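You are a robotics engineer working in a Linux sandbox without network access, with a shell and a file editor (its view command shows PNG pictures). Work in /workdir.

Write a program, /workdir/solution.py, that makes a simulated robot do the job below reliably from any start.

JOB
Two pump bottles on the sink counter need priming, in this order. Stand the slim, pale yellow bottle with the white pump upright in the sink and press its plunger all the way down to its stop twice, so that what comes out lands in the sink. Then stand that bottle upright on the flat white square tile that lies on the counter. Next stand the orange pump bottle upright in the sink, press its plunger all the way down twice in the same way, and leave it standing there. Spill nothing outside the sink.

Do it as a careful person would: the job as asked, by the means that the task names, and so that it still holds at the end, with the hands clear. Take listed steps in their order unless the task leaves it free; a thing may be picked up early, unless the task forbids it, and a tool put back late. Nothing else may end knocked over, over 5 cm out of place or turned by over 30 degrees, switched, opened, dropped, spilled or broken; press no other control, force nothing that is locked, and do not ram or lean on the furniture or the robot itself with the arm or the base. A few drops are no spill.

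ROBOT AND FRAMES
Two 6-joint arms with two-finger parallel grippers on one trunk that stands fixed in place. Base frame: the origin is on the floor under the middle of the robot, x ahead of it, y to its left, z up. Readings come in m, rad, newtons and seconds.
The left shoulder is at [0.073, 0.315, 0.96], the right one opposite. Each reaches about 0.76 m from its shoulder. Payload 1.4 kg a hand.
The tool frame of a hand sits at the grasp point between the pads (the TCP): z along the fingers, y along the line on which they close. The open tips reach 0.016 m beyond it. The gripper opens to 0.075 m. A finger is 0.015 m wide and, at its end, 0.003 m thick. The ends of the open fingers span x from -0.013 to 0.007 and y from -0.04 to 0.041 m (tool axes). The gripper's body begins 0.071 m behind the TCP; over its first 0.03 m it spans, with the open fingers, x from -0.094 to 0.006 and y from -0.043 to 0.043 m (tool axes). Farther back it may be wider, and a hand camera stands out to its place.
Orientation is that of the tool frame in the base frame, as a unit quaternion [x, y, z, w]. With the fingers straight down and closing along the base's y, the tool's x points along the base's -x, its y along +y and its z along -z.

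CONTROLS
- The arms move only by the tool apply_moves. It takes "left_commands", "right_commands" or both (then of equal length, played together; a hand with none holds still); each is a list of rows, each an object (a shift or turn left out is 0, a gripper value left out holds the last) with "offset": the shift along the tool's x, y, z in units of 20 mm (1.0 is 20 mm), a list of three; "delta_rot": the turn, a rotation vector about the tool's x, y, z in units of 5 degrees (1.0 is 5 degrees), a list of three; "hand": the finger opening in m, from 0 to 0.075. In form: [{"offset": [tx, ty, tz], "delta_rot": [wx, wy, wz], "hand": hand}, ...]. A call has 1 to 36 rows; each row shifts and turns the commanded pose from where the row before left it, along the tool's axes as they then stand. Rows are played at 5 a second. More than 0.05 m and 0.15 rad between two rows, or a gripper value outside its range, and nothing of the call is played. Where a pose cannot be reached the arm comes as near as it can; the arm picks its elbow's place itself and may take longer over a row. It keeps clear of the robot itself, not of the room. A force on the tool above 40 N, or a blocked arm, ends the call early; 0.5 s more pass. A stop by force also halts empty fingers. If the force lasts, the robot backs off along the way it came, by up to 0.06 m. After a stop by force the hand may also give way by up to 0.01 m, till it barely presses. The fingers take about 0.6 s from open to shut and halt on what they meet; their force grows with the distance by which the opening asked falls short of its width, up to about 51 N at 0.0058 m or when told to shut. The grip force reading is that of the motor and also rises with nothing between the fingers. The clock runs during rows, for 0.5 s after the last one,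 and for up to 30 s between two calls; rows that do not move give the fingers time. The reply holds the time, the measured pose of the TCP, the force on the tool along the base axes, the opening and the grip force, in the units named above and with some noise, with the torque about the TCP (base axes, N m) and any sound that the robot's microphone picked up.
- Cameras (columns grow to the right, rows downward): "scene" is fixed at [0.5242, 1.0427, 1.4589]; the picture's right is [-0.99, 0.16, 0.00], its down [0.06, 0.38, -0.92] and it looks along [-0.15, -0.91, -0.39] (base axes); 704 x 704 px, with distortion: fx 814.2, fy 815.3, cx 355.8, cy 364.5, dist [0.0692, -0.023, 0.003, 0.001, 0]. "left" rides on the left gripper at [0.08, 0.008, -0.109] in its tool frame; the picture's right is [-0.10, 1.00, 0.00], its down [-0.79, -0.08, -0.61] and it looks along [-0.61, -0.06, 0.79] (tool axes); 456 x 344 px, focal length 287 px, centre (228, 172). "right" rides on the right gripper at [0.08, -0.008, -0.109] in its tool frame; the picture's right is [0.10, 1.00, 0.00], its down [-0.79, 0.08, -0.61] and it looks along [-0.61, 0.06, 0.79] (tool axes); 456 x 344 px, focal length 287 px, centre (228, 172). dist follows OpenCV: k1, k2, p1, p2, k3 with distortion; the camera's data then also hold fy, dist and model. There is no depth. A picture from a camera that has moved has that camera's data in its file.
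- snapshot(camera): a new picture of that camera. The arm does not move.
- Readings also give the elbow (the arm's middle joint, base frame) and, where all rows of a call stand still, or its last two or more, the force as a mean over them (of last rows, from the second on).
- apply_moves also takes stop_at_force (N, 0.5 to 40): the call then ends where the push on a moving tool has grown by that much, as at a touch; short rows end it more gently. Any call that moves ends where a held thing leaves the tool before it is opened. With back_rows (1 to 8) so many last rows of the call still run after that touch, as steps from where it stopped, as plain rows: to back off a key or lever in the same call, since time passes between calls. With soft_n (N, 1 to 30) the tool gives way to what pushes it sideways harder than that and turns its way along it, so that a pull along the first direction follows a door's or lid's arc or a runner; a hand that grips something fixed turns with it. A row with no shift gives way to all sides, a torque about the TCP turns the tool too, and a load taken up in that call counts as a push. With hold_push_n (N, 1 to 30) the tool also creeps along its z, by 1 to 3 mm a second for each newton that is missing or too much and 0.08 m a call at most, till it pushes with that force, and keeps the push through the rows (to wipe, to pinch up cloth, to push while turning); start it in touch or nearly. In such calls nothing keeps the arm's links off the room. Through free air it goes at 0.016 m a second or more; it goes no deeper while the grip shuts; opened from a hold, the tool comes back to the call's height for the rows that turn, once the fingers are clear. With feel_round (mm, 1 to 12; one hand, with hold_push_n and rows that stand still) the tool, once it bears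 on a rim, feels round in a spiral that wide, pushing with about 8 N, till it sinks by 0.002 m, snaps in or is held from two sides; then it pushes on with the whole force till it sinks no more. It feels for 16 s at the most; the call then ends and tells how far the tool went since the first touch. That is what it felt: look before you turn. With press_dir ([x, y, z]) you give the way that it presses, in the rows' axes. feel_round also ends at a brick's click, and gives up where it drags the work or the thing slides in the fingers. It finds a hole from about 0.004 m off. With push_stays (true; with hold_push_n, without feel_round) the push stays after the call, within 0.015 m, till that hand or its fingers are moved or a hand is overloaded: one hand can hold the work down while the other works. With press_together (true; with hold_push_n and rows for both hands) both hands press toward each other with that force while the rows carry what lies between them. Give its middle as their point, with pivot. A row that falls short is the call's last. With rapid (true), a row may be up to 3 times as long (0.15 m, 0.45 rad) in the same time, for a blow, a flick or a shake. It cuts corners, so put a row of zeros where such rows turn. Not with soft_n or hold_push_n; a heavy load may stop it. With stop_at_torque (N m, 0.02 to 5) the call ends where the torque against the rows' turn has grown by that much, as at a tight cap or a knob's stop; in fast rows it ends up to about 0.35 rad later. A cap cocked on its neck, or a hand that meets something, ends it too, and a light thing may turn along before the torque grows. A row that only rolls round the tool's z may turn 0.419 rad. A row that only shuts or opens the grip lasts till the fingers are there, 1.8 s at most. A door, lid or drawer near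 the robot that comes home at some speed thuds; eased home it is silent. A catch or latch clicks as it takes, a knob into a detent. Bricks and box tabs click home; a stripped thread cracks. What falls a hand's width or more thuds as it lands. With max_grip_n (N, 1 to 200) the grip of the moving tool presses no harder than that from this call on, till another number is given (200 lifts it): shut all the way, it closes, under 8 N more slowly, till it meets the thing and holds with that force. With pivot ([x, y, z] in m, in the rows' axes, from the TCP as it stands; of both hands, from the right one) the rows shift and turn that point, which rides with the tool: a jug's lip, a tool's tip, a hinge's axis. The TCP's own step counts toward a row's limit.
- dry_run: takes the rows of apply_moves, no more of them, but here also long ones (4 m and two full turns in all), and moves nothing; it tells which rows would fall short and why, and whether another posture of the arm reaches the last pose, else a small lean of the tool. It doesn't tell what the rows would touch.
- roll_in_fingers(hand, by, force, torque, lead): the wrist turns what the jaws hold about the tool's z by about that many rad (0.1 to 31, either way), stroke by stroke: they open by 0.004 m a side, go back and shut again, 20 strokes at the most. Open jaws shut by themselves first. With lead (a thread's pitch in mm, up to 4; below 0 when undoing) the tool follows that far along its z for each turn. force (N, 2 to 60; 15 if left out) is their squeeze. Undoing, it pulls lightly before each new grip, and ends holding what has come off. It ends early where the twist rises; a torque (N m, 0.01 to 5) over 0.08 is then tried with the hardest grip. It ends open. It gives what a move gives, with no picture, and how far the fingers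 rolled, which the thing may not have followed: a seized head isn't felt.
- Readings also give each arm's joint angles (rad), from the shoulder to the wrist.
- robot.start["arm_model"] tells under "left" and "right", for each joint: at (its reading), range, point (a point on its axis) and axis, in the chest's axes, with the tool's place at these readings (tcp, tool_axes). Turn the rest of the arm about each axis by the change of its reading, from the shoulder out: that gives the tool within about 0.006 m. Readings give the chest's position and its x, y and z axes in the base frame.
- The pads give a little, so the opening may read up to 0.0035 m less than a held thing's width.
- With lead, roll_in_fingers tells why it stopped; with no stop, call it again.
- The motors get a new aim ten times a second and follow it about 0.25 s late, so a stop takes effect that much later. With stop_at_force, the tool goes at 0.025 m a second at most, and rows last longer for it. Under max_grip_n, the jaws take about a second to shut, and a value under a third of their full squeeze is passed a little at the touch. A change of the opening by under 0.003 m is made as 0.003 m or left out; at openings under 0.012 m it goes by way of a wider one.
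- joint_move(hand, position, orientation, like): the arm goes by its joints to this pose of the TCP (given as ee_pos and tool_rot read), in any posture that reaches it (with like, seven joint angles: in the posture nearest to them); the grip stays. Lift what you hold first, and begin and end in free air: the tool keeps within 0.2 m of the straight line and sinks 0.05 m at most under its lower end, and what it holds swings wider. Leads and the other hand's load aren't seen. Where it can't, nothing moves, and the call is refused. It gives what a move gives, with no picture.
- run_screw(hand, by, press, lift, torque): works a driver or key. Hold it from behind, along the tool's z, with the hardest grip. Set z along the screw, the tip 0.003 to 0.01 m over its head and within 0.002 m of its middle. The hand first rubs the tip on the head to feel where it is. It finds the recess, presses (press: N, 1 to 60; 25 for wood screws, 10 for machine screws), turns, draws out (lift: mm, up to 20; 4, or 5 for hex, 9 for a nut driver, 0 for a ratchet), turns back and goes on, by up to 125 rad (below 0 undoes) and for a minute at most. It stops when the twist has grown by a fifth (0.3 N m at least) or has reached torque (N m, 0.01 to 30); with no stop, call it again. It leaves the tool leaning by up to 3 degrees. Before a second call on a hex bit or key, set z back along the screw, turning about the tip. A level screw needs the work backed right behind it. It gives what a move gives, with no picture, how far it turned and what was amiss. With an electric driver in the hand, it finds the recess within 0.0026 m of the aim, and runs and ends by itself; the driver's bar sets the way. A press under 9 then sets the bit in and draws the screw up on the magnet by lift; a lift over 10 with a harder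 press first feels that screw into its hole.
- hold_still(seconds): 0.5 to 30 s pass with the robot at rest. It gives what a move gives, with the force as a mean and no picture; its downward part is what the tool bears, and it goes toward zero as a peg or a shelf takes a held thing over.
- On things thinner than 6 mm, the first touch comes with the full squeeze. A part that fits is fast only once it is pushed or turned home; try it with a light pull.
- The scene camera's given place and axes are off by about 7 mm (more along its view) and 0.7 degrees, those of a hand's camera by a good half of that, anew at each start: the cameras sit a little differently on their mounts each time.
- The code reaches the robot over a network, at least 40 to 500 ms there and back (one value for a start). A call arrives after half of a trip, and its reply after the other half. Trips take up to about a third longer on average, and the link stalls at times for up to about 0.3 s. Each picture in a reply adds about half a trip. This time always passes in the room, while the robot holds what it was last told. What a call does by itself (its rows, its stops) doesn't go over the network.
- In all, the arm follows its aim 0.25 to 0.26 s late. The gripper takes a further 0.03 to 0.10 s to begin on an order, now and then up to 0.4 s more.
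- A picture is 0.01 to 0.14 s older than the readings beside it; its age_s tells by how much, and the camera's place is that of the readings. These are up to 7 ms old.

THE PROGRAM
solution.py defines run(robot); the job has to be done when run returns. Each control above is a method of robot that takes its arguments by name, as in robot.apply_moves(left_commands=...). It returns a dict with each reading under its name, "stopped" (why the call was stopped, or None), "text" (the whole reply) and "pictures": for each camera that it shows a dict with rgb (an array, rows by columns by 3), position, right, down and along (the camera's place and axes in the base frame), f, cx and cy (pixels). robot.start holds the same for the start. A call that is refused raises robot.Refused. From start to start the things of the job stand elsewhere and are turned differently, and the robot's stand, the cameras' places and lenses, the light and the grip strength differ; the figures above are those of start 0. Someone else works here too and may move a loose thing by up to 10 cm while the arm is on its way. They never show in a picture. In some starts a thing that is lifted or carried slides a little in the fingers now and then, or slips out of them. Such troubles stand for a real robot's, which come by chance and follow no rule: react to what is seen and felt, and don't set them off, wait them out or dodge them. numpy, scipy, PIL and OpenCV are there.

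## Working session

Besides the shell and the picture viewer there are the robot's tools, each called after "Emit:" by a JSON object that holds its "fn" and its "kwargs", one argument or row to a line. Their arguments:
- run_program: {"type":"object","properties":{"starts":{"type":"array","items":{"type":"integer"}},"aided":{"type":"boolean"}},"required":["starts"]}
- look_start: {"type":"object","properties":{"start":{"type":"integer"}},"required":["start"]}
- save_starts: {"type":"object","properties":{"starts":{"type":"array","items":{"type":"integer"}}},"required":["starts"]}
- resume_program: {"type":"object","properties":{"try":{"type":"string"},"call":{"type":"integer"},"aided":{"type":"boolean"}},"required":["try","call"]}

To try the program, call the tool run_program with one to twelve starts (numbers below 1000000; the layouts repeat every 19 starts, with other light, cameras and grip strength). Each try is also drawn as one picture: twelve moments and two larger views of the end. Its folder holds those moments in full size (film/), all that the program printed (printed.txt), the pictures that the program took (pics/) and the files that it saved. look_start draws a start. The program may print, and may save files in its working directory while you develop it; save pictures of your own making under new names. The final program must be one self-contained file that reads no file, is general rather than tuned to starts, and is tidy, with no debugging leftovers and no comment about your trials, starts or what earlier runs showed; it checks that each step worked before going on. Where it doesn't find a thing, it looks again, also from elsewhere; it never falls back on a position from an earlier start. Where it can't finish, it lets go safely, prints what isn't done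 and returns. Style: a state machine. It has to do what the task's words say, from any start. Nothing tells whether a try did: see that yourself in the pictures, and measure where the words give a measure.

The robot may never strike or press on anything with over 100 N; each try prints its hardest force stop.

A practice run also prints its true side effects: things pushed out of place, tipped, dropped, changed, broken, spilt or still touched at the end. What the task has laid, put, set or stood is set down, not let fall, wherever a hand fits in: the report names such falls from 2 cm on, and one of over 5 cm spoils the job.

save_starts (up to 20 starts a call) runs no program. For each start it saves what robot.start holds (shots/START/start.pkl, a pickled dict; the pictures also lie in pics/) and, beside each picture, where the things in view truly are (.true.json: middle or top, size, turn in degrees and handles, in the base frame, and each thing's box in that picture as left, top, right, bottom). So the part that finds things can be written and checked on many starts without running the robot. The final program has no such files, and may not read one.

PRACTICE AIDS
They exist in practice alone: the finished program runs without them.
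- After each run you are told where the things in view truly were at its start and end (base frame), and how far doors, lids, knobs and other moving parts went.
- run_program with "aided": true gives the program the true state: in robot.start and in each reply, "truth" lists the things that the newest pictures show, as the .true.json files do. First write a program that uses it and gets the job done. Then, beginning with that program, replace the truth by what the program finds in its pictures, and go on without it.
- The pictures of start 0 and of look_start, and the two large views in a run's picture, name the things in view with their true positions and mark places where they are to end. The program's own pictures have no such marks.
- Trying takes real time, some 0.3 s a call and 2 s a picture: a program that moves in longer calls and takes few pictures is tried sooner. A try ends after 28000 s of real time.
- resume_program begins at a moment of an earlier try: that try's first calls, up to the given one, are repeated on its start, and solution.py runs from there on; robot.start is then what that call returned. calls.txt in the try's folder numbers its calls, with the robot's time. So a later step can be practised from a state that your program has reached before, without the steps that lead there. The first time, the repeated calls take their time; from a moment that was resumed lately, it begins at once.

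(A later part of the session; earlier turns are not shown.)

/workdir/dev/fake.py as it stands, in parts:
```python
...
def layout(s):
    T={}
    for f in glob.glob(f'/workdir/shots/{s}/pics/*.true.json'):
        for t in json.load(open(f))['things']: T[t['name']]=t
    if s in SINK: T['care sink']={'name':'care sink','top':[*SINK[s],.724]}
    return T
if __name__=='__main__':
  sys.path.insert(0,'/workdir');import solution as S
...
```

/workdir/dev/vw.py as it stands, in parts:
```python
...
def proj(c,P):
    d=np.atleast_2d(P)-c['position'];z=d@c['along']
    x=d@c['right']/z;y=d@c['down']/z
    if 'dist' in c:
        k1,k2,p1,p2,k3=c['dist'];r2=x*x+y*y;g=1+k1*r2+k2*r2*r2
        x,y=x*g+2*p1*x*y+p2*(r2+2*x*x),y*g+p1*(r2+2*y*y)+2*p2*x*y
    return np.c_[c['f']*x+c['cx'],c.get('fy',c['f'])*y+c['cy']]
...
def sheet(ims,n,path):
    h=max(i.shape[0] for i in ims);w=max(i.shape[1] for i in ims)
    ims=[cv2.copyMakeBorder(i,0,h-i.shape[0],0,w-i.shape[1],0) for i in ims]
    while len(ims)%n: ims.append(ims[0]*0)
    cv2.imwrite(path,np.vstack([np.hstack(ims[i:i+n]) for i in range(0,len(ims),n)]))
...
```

View /workdir/v/a.png

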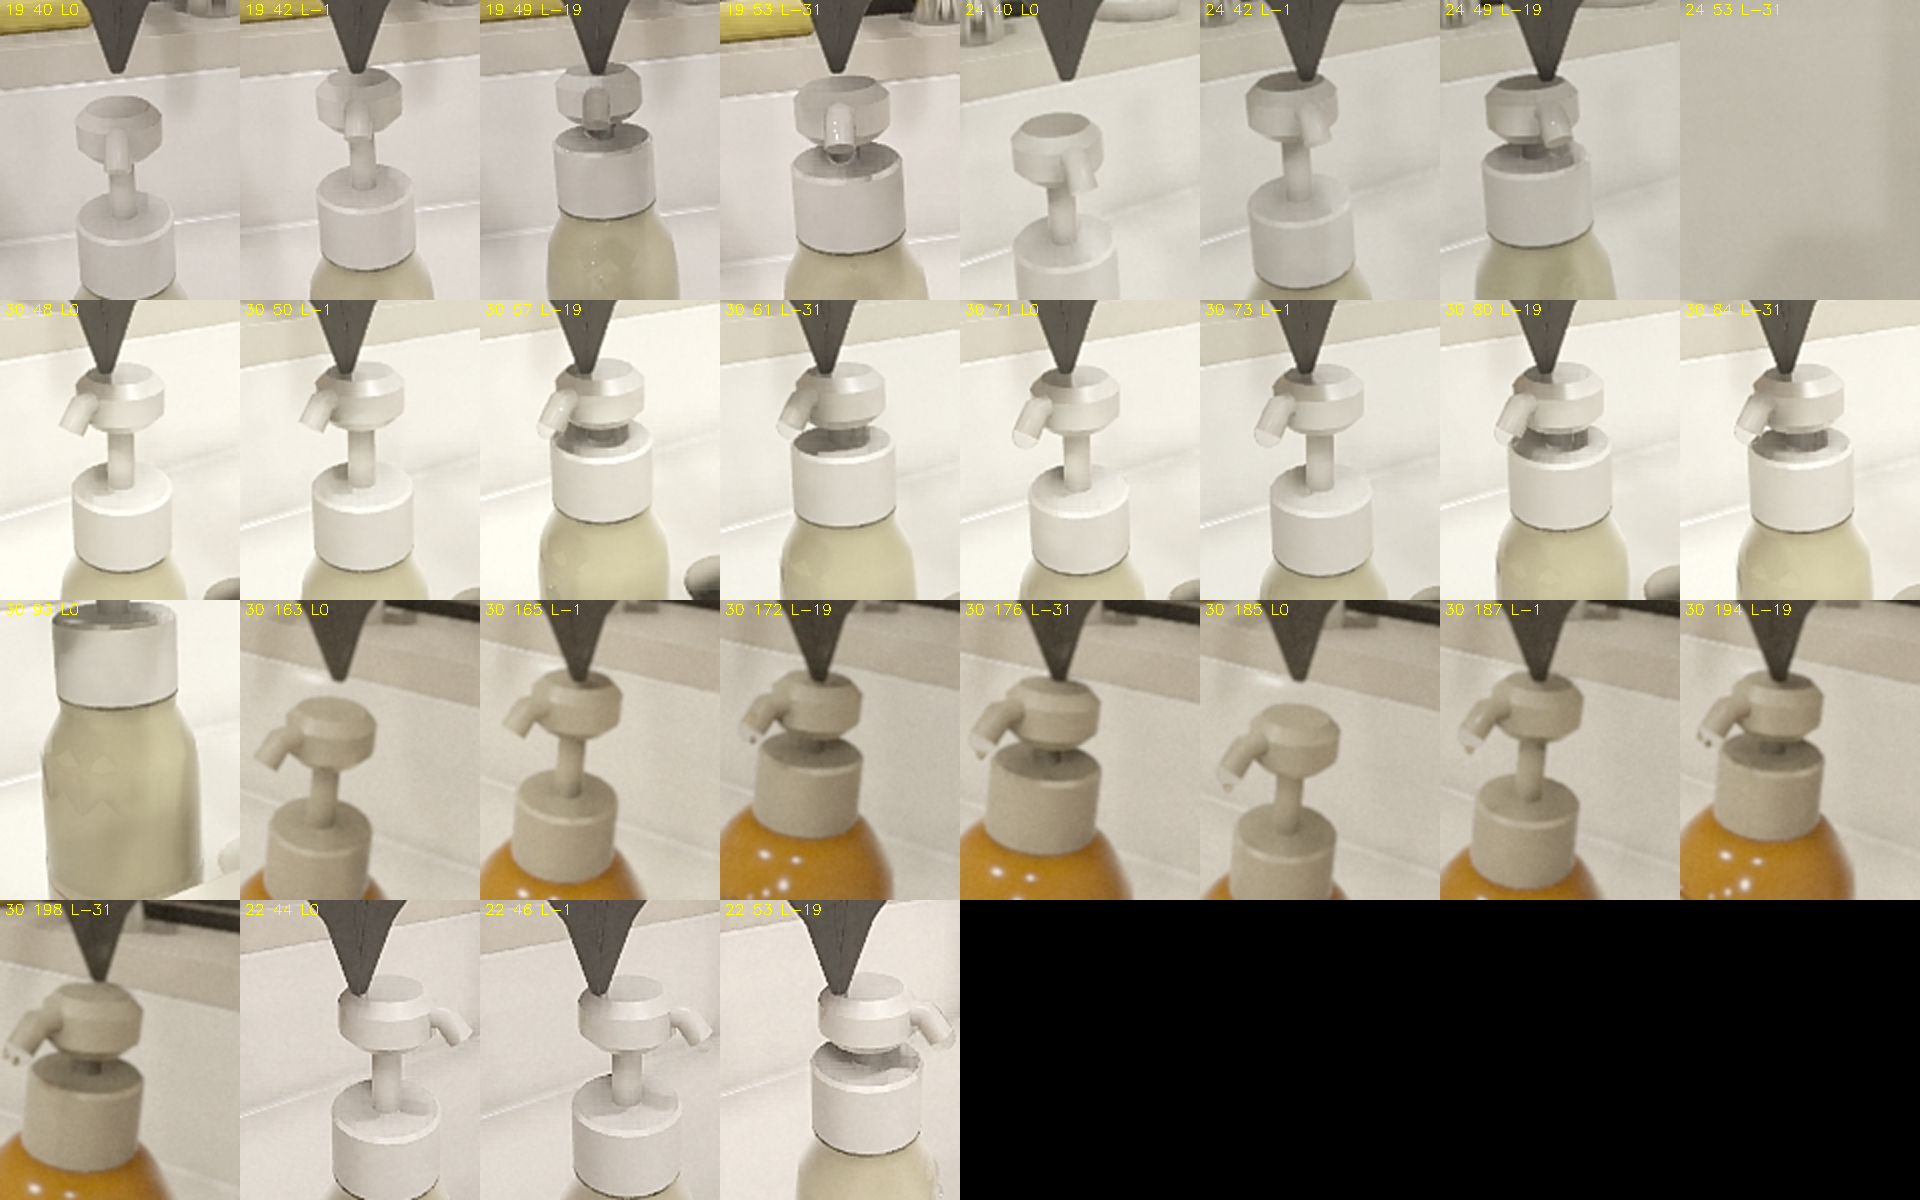

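```bash
cd /workdir && cat > /tmp/p.py <<'E'
import sys,pickle,numpy as np,cv2,re
sys.path.insert(0,'/workdir/dev');from vw import sheet
ims=[]
for r in sys.argv[2:]:
    L=pickle.load(open(f'runs/{r}/log.pkl','rb'))
    for i,e in enumerate(L):
        if e['kind']=='snap' and re.search(sys.argv[1],e['cam']+' '+e['tag']):
            im=e['r']['pictures'][e['cam']]['rgb'][::-1,::-1,::-1].copy()
            if e['cam']=='scene': im=cv2.resize(im[::-1,::-1],(344,344),interpolation=cv2.INTER_AREA)
            cv2.putText(im,f"{r[9:]} {i} {e['cam'][0]} {e['tag']}",(4,14),0,.5,(0,255,255));ims.append(im)
sheet(ims,4,'v/a.png')
E
cp /tmp/p.py dev/pics.py; python dev/pics.py '^right (pick|carry|set_d|check)|left carry|left set_down$|scene set' 008_start30
```

```text
(no output)
```

View /workdir/v/a.png

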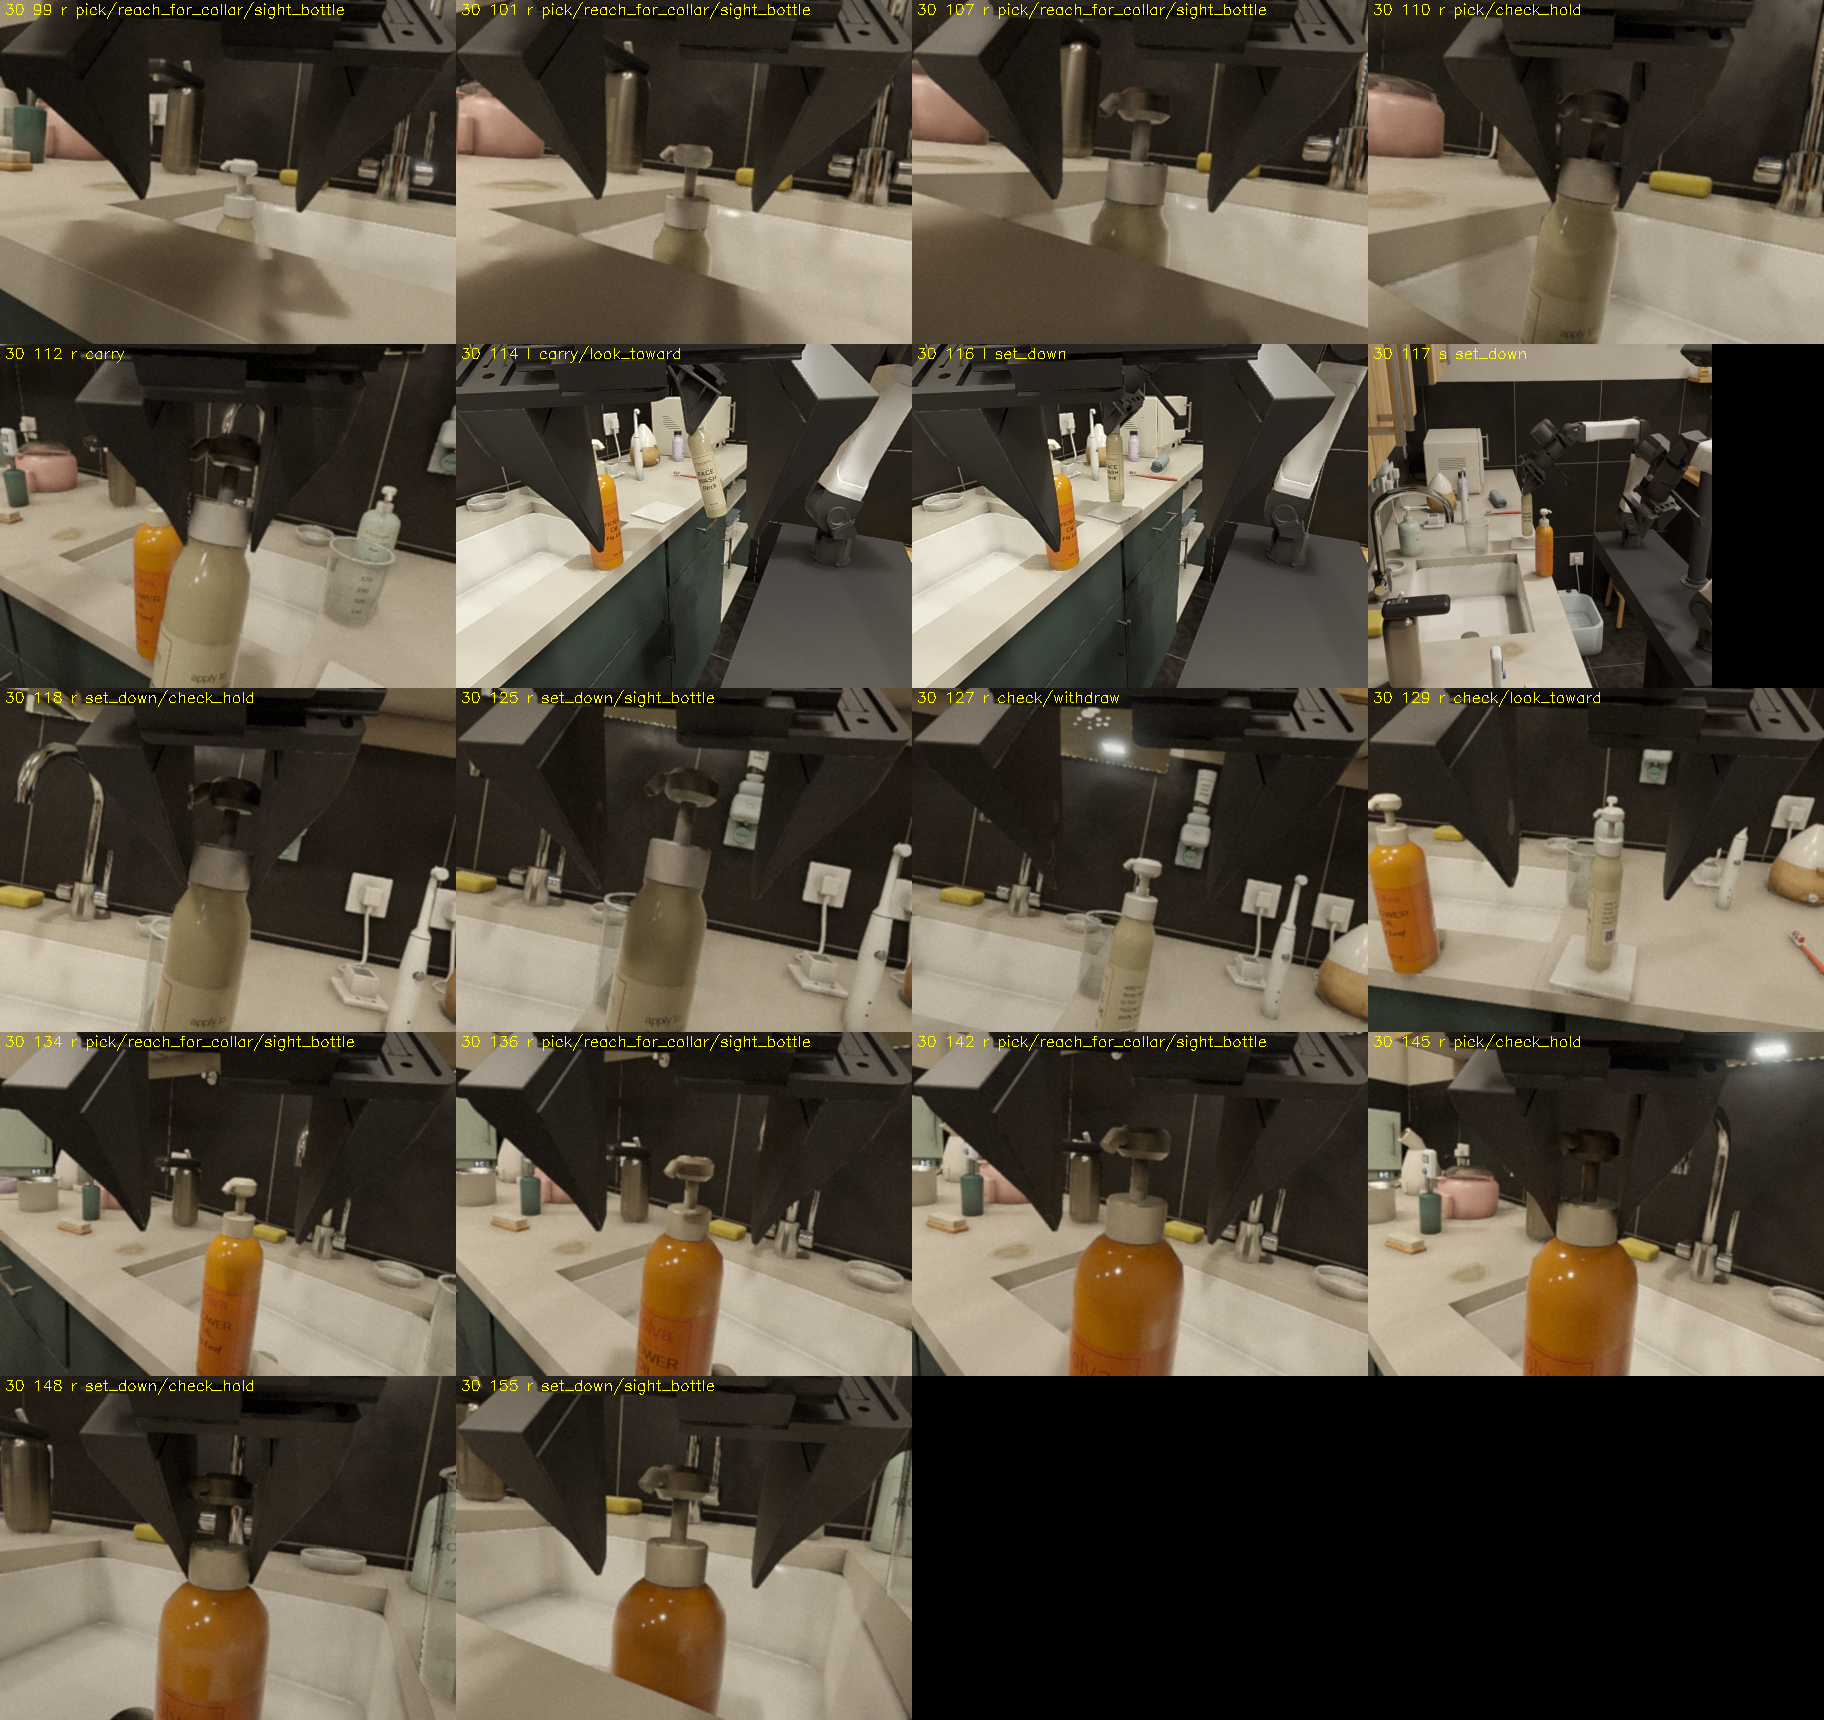

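```bash
cd /workdir && cat > dev/ds.py <<'E'
import pickle,glob,numpy as np,re,sys,cv2,functools
sys.path[:0]=['/workdir/dev']
from scipy.spatial.transform import Rotation as Rot
from vw import sheet
from fake import layout
@functools.lru_cache(4)
def log(r): return pickle.load(open(f'/workdir/runs/{r}/log.pkl','rb'))
def runs(pat=''): return [p.split('/')[-2] for p in sorted(glob.glob('/workdir/runs/*/log.pkl')) if int(p.split('/')[-2][:3])>=7 and re.search(pat,p.split('/')[-2])]
def snaps(rp='',tp=''):
    for r in runs(rp):
        for i,e in enumerate(log(r)):
            if e['kind']=='snap' and e['cam']!='scene' and re.search(tp,e['cam']+' '+e['tag']):
                e=dict(e,run=r,i=i,pic=e['r']['pictures'][e['cam']],id=f"{r[:3]}_{r[9:]}:{i}")
                e['pos']=np.array(e['reading'][e['cam']+'_ee_pos']);e['rot']=Rot.from_quat(e['reading'][e['cam']+'_tool_rot']).as_matrix()
                e['sink_true']=sink(r);yield e
@functools.lru_cache(None)
def sink(r): return np.array(layout(int(r[9:])%19)['care sink']['top'][:2])
def bottle(e,yellow):
    n='cleanser bottle' if yellow else 'shower oil bottle';T=e['truth']
    if n not in T: return None,None
    ax=-np.array(T[n+' pump']['axis']) if n+' pump' in T else np.array([0,0,1.]);ax=ax/np.linalg.norm(ax)
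    return np.array(T[n]['centre'])-ax*T[n]['size'][2]/2,ax
def label(im,t): im=np.ascontiguousarray(im);cv2.putText(im,t,(4,14),0,.45,(0,255,255));return im
E
cat > /tmp/c.py <<'E'
import sys;sys.path.insert(0,'/workdir/dev');from ds import *
ims=[]
S=list(snaps('','left survey'))[1::3]+list(snaps('start30','right (pick|check)'))[:6:2]+list(snaps('start30','right check/look'))+list(snaps('start(30|24)','left pump$'))[:2]
for e in S:
    rgb=cv2.GaussianBlur(e['pic']['rgb'].astype(np.float32),(0,0),1);l=np.log(rgb+12)
    a=l[...,0]-l[...,1];b=l[...,1]-l[...,2];m=rgb.min(2);br=m>np.percentile(m,75)
    a-=np.median(a[br]);b-=np.median(b[br])
    ims.append(label(e['pic']['rgb'][::-1,::-1,::-1],e['id']))
    y=np.minimum(b-1.5*a,b+2*a)
    ims.append(cv2.applyColorMap((y/.4*255).clip(0,255).astype(np.uint8)[::-1,::-1],cv2.COLORMAP_TURBO))
sheet(ims,4,'v/a.png')
E
python /tmp/c.py; python -c "import cv2;print(cv2.__version__,cv2.createLineSegmentDetector())"
```

```text
4.12.0 < cv2.LineSegmentDetector 0x7ffb39f58c10>
```

View /workdir/v/a.png

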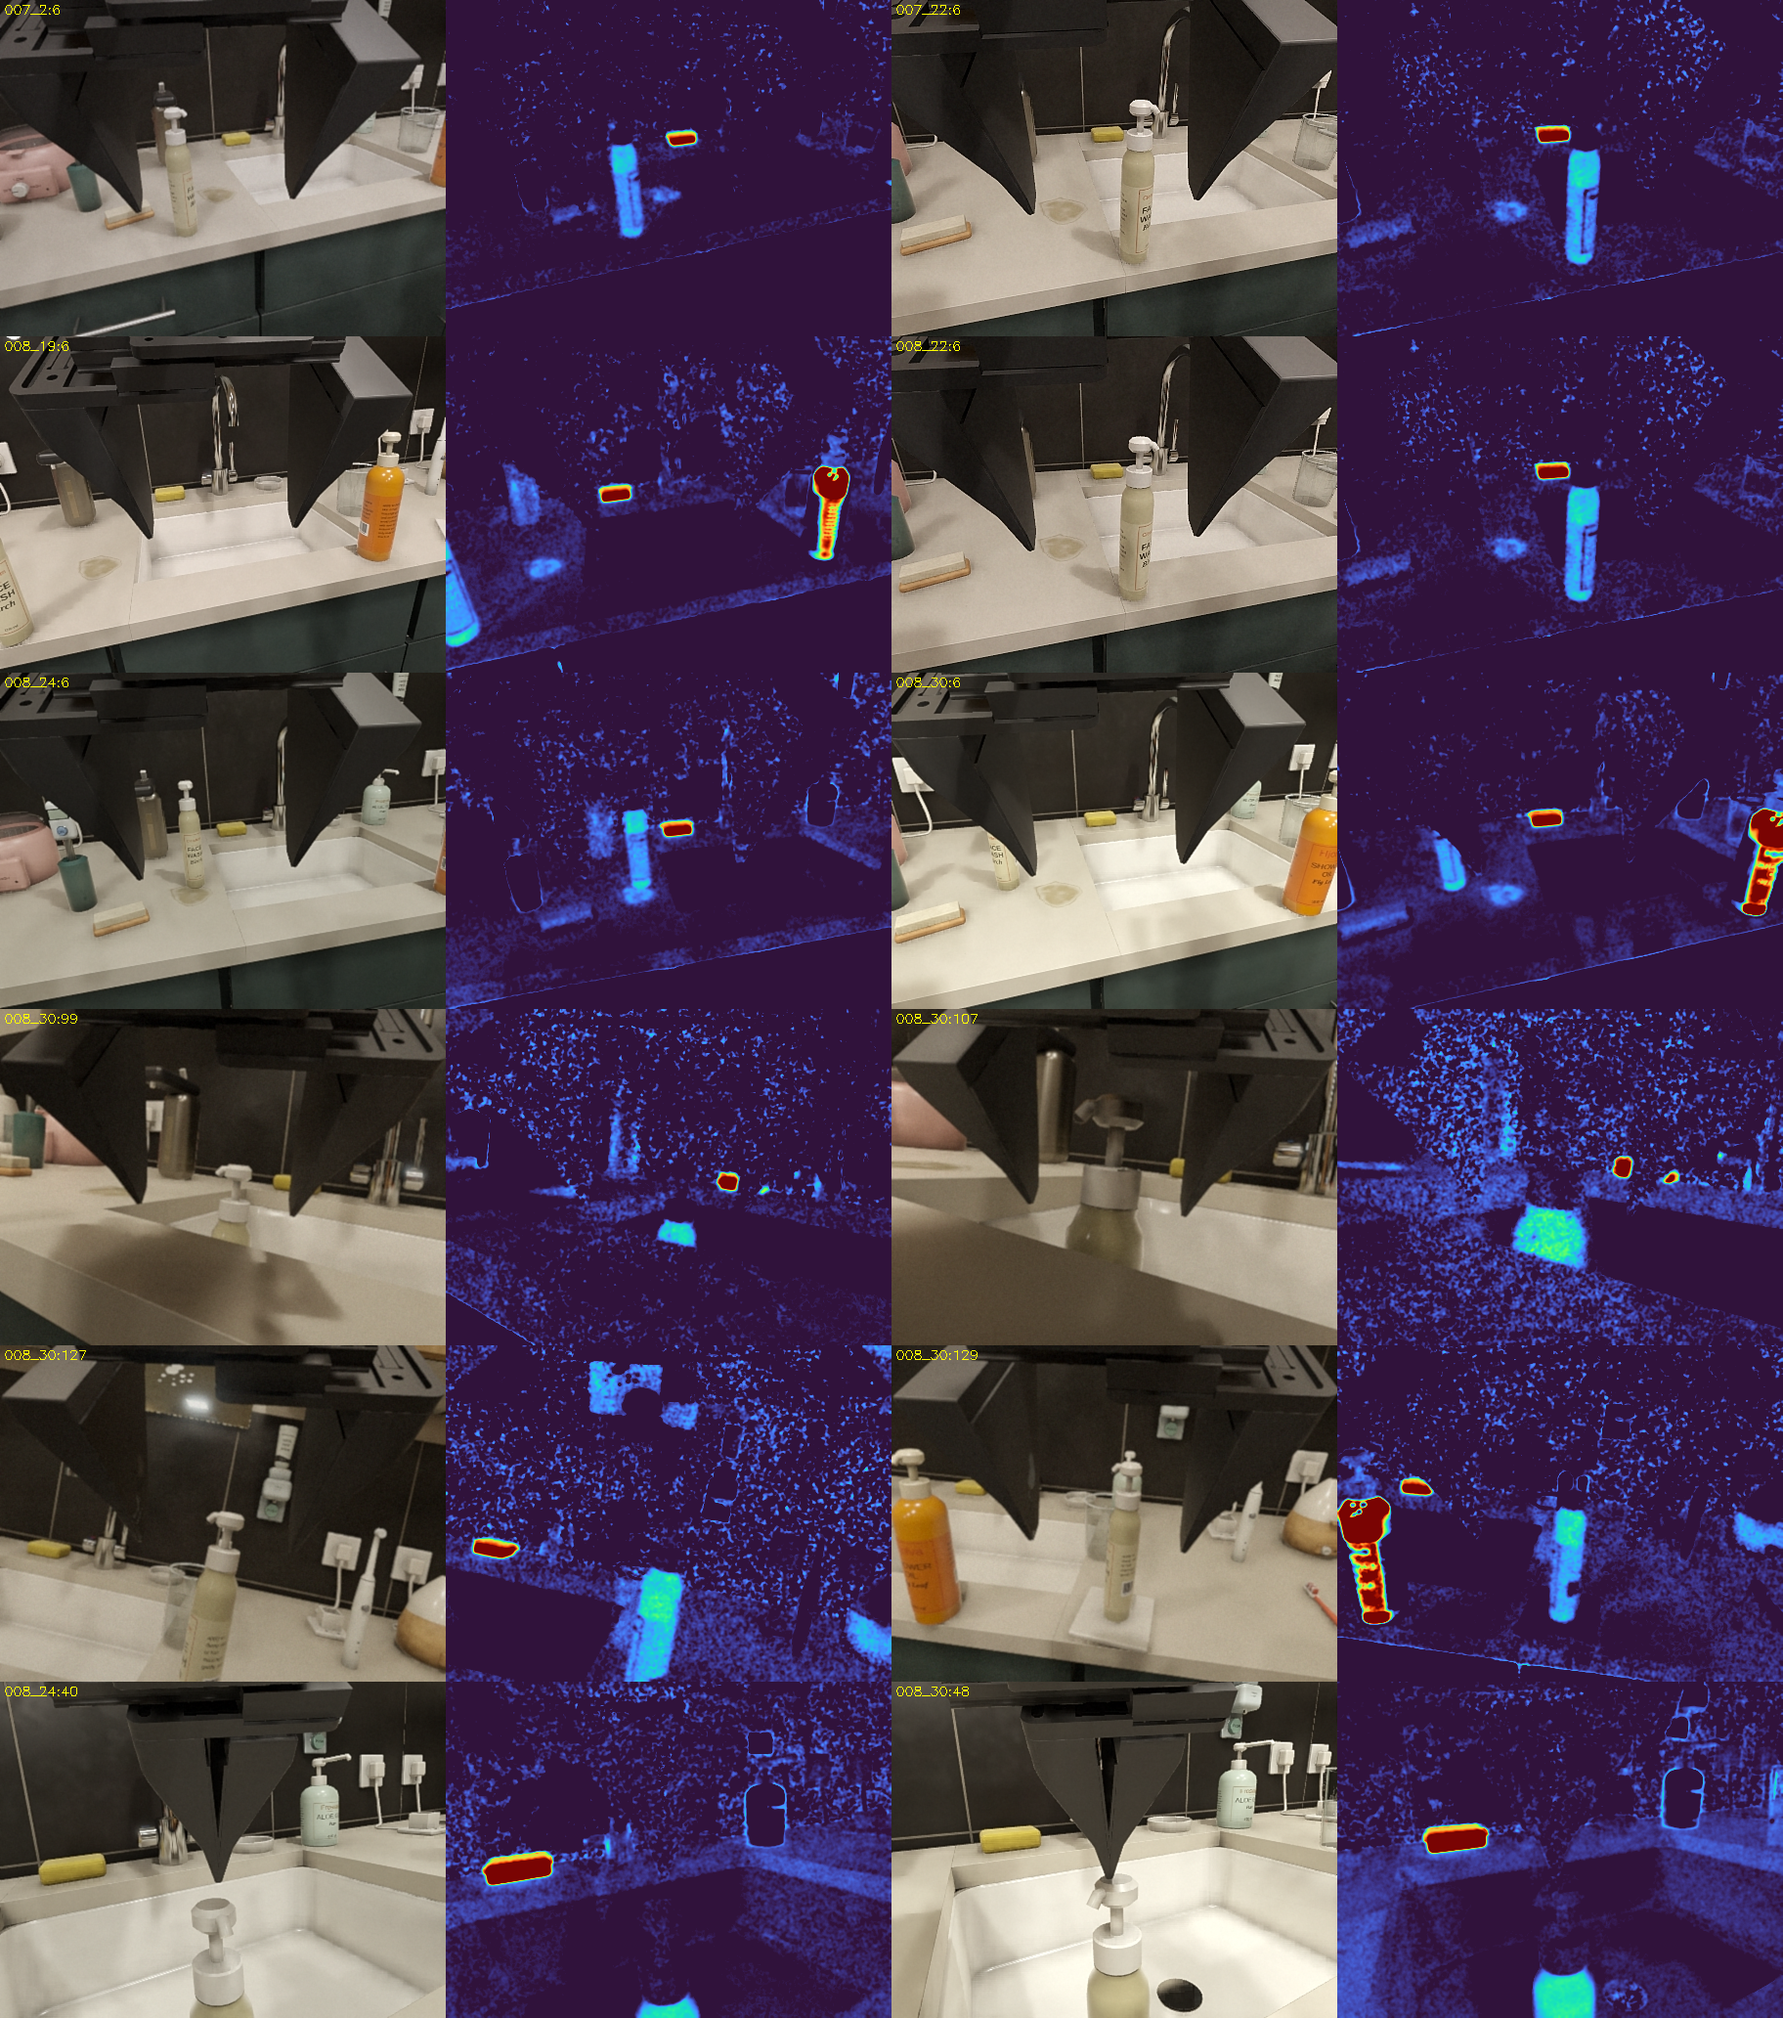

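```bash
cd /workdir && cat > /tmp/m.py <<'E'
import sys;sys.path.insert(0,'/workdir/dev');from ds import *
unit=lambda v:v/np.linalg.norm(v,axis=-1,keepdims=True)
turn=lambda v:Rot.from_rotvec(v).as_matrix()
def segs(pic):
    g=cv2.cvtColor(pic['rgb'],cv2.COLOR_RGB2GRAY).astype(np.float32);g=(255*(g/255)**.6).astype(np.uint8)
    L=cv2.createLineSegmentDetector().detect(g)[0].reshape(-1,2,2)+.5
    ln=np.linalg.norm(L[:,0]-L[:,1],axis=1);k=ln>18
    L=L[k];r=np.dstack([(L-[pic['cx'],pic['cy']])/pic['f'],np.ones((len(L),2))])
    return L,unit(np.cross(r[:,0],r[:,1])),ln[k]
def level(es,S=np.eye(3),scales=(6,4,3,2,1.5,1,1,.7,.7,.7),prior=1e-3):
    N=[];A=[];W=[]
    for e in es:
        p=e['pic'];C=np.c_[p['right'],p['down'],p['along']];L,n,ln=segs(p)
        N.append(n@C.T@e['rot']);A.append(np.repeat(e['rot'][None],len(n),0));W.append(ln)
    N=np.vstack(N);A=np.vstack(A);W=np.concatenate(W)
    for sc in scales:
        n=N@S.T;d=np.einsum('ikj,ij->ik',A,n);k=np.abs(d).argmin(1);r=d[np.arange(len(k)),k];ax=A[np.arange(len(k)),k]
        w=np.minimum(W,150)**1.5/(1+(r/np.radians(sc))**2)**2;J=np.cross(n,ax)
        H=J.T@(J*w[:,None]);S=turn(-np.linalg.solve(H+prior*np.eye(3),J.T@(w*r)))@S
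    return S,H
if __name__=='__main__':
  for r in runs(sys.argv[1]):
    for side in('left','right'):
        es=list(snaps(r+'$',side+' survey'));S,H=level(es);print(r,side,np.degrees(Rot.from_matrix(S).as_rotvec()).round(2),np.linalg.eigvalsh(H).round())
        for e in snaps(r+'$',side+' '+sys.argv[2]):
            S1,H=level([e],S,(3,2,1.5,1,1,.7,.7));print('   ',e['id'],e['tag'][-25:],e['load'],np.degrees(Rot.from_matrix(S1@S.T).as_rotvec()).round(1),np.linalg.eigvalsh(H)[0].round())
E
python /tmp/m.py 'start(2|19|24)$' survey;python /tmp/m.py 'start30' ''
```

```text
007_start2 left [1.17 0.4  1.67] [ 4880.  7742. 37497.]
    007_2:4 survey/look_toward 0.0 [-0.3 -0.3  0.1] 2237.0
    007_2:6 survey/look_toward 0.0 [-0.2 -0.8  0. ] 1059.0
    007_2:8 survey/look_toward 0.0 [ 1.  -0.1  0.2] 837.0
007_start2 right [ 0.52 -5.33 -0.98] [ 6890.  9599. 37772.]
    007_2:10 survey/look_toward 0.0 [-0.1  0.1 -0. ] 1893.0
    007_2:12 survey/look_toward 0.0 [0.1 0.  0. ] 1672.0
    007_2:14 survey/look_toward 0.0 [-0.  -0.1  0. ] 1681.0
008_start19 left [-0.03 -1.07 -0.03] [ 6202.  9397. 39639.]
    008_19:4 survey/look_toward 0.0 [-0.3 -0.  -0. ] 2581.0
    008_19:6 survey/look_toward 0.0 [-0.  -0.3  0.1] 2073.0
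    008_19:8 survey/look_toward 0.0 [1.3 0.9 0.5] 444.0
008_start19 right [ 1.47  2.39 -1.79] [ 4331.  5397. 30883.]
    008_19:10 survey/look_toward 0.0 [ 0.4 -0.  -0. ] 2257.0
    008_19:12 survey/look_toward 0.0 [-1.8 -0.8 -0.5] 1437.0
    008_19:14 survey/look_toward 0.0 [-1.1  1.9 -0.6] 490.0
008_start24 left [-1.76 -2.44 -2.2 ] [ 4625.  5734. 29124.]
    008_24:4 survey/look_toward 0.0 [-0.9  0.3 -0.3] 1132.0
    008_24:6 survey/look_toward 0.0 [ 0.1 -0.4  0.1] 1027.0
    008_24:8 survey/look_toward 0.0 [0.9 0.7 0.3] 1085.0
008_start24 right [ 1.05 -1.04 -1.75] [ 6855.  9191. 28844.]
    008_24:10 survey/look_toward 0.0 [ 0.2 -0.   0. ] 2605.0
    008_24:12 survey/look_toward 0.0 [-0.9  0.1 -0.3] 1484.0
    008_24:14 survey/look_toward 0.0 [-0.2  0.1  0. ] 1577.0
008_start30 left [2.74 1.45 0.  ] [ 4548.  8688. 29808.]
    008_30:4 survey/look_toward 0.0 [-0.2 -0.2  0.1] 1906.0
    008_30:6 survey/look_toward 0.0 [ 0.3 -0.3  0.2] 1284.0
    008_30:8 survey/look_toward 0.0 [0.3 0.4 0. ] 1431.0
    008_30:17 h_for_collar/sight_bottle 0.0 [0.3 0.1 0.1] 1042.0
    008_30:19 h_for_collar/sight_bottle 0.0 [ 0.2  0.1 -0. ] 636.0
    008_30:25 h_for_collar/sight_bottle 0.0 [-0.3 -0.2 -0.3] 729.0
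    008_30:27 h_for_collar/sight_bottle 0.0 [-0.4 -0.4 -0.3] 592.0
    008_30:30 pick/check_hold 1.7 [0.3 0.1 0.1] 1469.0
    008_30:33 set_down/check_hold 1.7 [0.2 0.4 0.4] 2082.0
    008_30:41 set_down/sight_bottle 0.0 [-0.   0.2  0.3] 898.0
    008_30:48 pump 0.0 [0.1 0.2 0.3] 2041.0
    008_30:50 pump/press -1 [0.1 0.1 0.3] 1843.0
    008_30:57 pump/press -19 [-0.1 -1.2  0.3] 2257.0
    008_30:61 pump/press -31 [-0.3 -2.6  0.2] 2048.0
    008_30:71 pump 0.0 [0.  0.2 0.3] 2017.0
    008_30:73 pump/press -1 [0.  0.1 0.3] 1962.0
    008_30:80 pump/press -19 [-0.1 -1.5  0.3] 2171.0
    008_30:84 pump/press -31 [-0.2 -2.7  0.3] 1961.0
    008_30:93 pump/sight_bottle 0.0 [0.1 0.1 0.3] 900.0
    008_30:95 plan/take_turn/withdraw 0.0 [0.1 0.1 0.4] 1346.0
    008_30:114 carry/look_toward 0.0 [0.5 0.4 0.1] 1203.0
    008_30:116 set_down 0.0 [0.2 0.3 0.1] 1218.0
008_start30 right [-0.15 -1.15 -2.86] [ 5603.  6871. 28907.]
    008_30:10 survey/look_toward 0.0 [0.3 0.  0.1] 1906.0
    008_30:12 survey/look_toward 0.0 [-0.1  0.1 -0. ] 1613.0
    008_30:14 survey/look_toward 0.0 [-0.5 -0.2 -0.1] 896.0
    008_30:99 h_for_collar/sight_bottle 0.0 [-0.1  0.4 -0. ] 1028.0
    008_30:101 h_for_collar/sight_bottle 0.0 [-0.1  0.5 -0.1] 557.0
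    008_30:107 h_for_collar/sight_bottle 0.0 [-0.4  0.8 -0.3] 731.0
    008_30:110 pick/check_hold 1.7 [-0.1  0.7 -0.3] 371.0
    008_30:112 carry 1.7 [-0.1  0.2 -0.2] 2176.0
    008_30:118 set_down/check_hold 1.7 [0.  0.2 0.1] 789.0
    008_30:125 set_down/sight_bottle 0.0 [0.7 0.8 0.4] 313.0
    008_30:127 check/withdraw 0.0 [0.2 0.2 0.3] 498.0
    008_30:129 check/look_toward 0.0 [-1.6 -1.1 -0.5] 802.0
    008_30:131 find/look_toward 0.0 [0.4 0.1 0.1] 1845.0
    008_30:134 h_for_collar/sight_bottle 0.0 [ 0.2  0.1 -0.2] 1853.0
    008_30:136 h_for_collar/sight_bottle 0.0 [ 0.1  0.4 -0.3] 2150.0
    008_30:142 h_for_collar/sight_bottle 0.0 [-0.   0.4 -0.2] 1506.0
    008_30:145 pick/check_hold 3.3 [-0.2  0.6 -0.2] 1058.0
    008_30:148 set_down/check_hold 3.3 [ 0.1  0.6 -0.2] 195.0
    008_30:155 set_down/sight_bottle 0.0 [0.6 0.6 0.3] 914.0
    008_30:163 pump 0.0 [1.7 0.  1.1] 206.0
    008_30:165 pump/press -1 [ 2.5 -0.2  1.7] 194.0
    008_30:172 pump/press -19 [ 1.4 -1.2  1.1] 143.0
    008_30:176 pump/press -31 [-0.  -2.1  0.2] 491.0
    008_30:185 pump 0.0 [0.9 0.2 0.4] 257.0
    008_30:187 pump/press -1 [ 3.  -0.4  2. ] 218.0
    008_30:194 pump/press -19 [ 1.5 -1.5  1. ] 166.0
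    008_30:198 pump/press -31 [-0.3 -2.4 -0. ] 373.0
    008_30:200 recover 0.0 [0.4 0.2 0.2] 457.0
    008_30:205 recover/withdraw 0.0 [0.2 0.3 0. ] 1333.0
    008_30:207 find/look_toward 0.0 [0.2 0.1 0.1] 1377.0
```

```bash
cd /workdir && cat > /tmp/c.py <<'E'
import sys;sys.path.insert(0,'/workdir/dev');from ds import *
ims=[]
for side in ('left','right'):
    S=list(snaps('start30',side))
    for lo,hi in((.07,.08),(-1,.005)):
        m=np.max([e['pic']['rgb'] for e in S if lo<e['reading'][side+'_gripper_width']<hi],0)
        im=cv2.resize((255*(m/255.)**.7).astype(np.uint8)[:,:,::-1],None,fx=2,fy=2,interpolation=cv2.INTER_CUBIC)
        e=S[0];p=e['pic'];w=.0375 if lo>0 else 0
        from vw import proj
        for s in(-1,1):
            for q in([.007,w,.016],[-.013,w,.016],[0,w,0],[-.02,w,-.03],[-.035,w,-.071],[-.035,w+.02,-.071]):
                u=proj(p,e['pos']+e['rot']@(np.array(q)*[1,s,1]))[0];cv2.circle(im,tuple((u*2).astype(int)),2,(0,0,255),-1)
        ims.append(im)
sheet(ims,2,'v/a.png')
E
python /tmp/c.py
```

```text
(no output)
```

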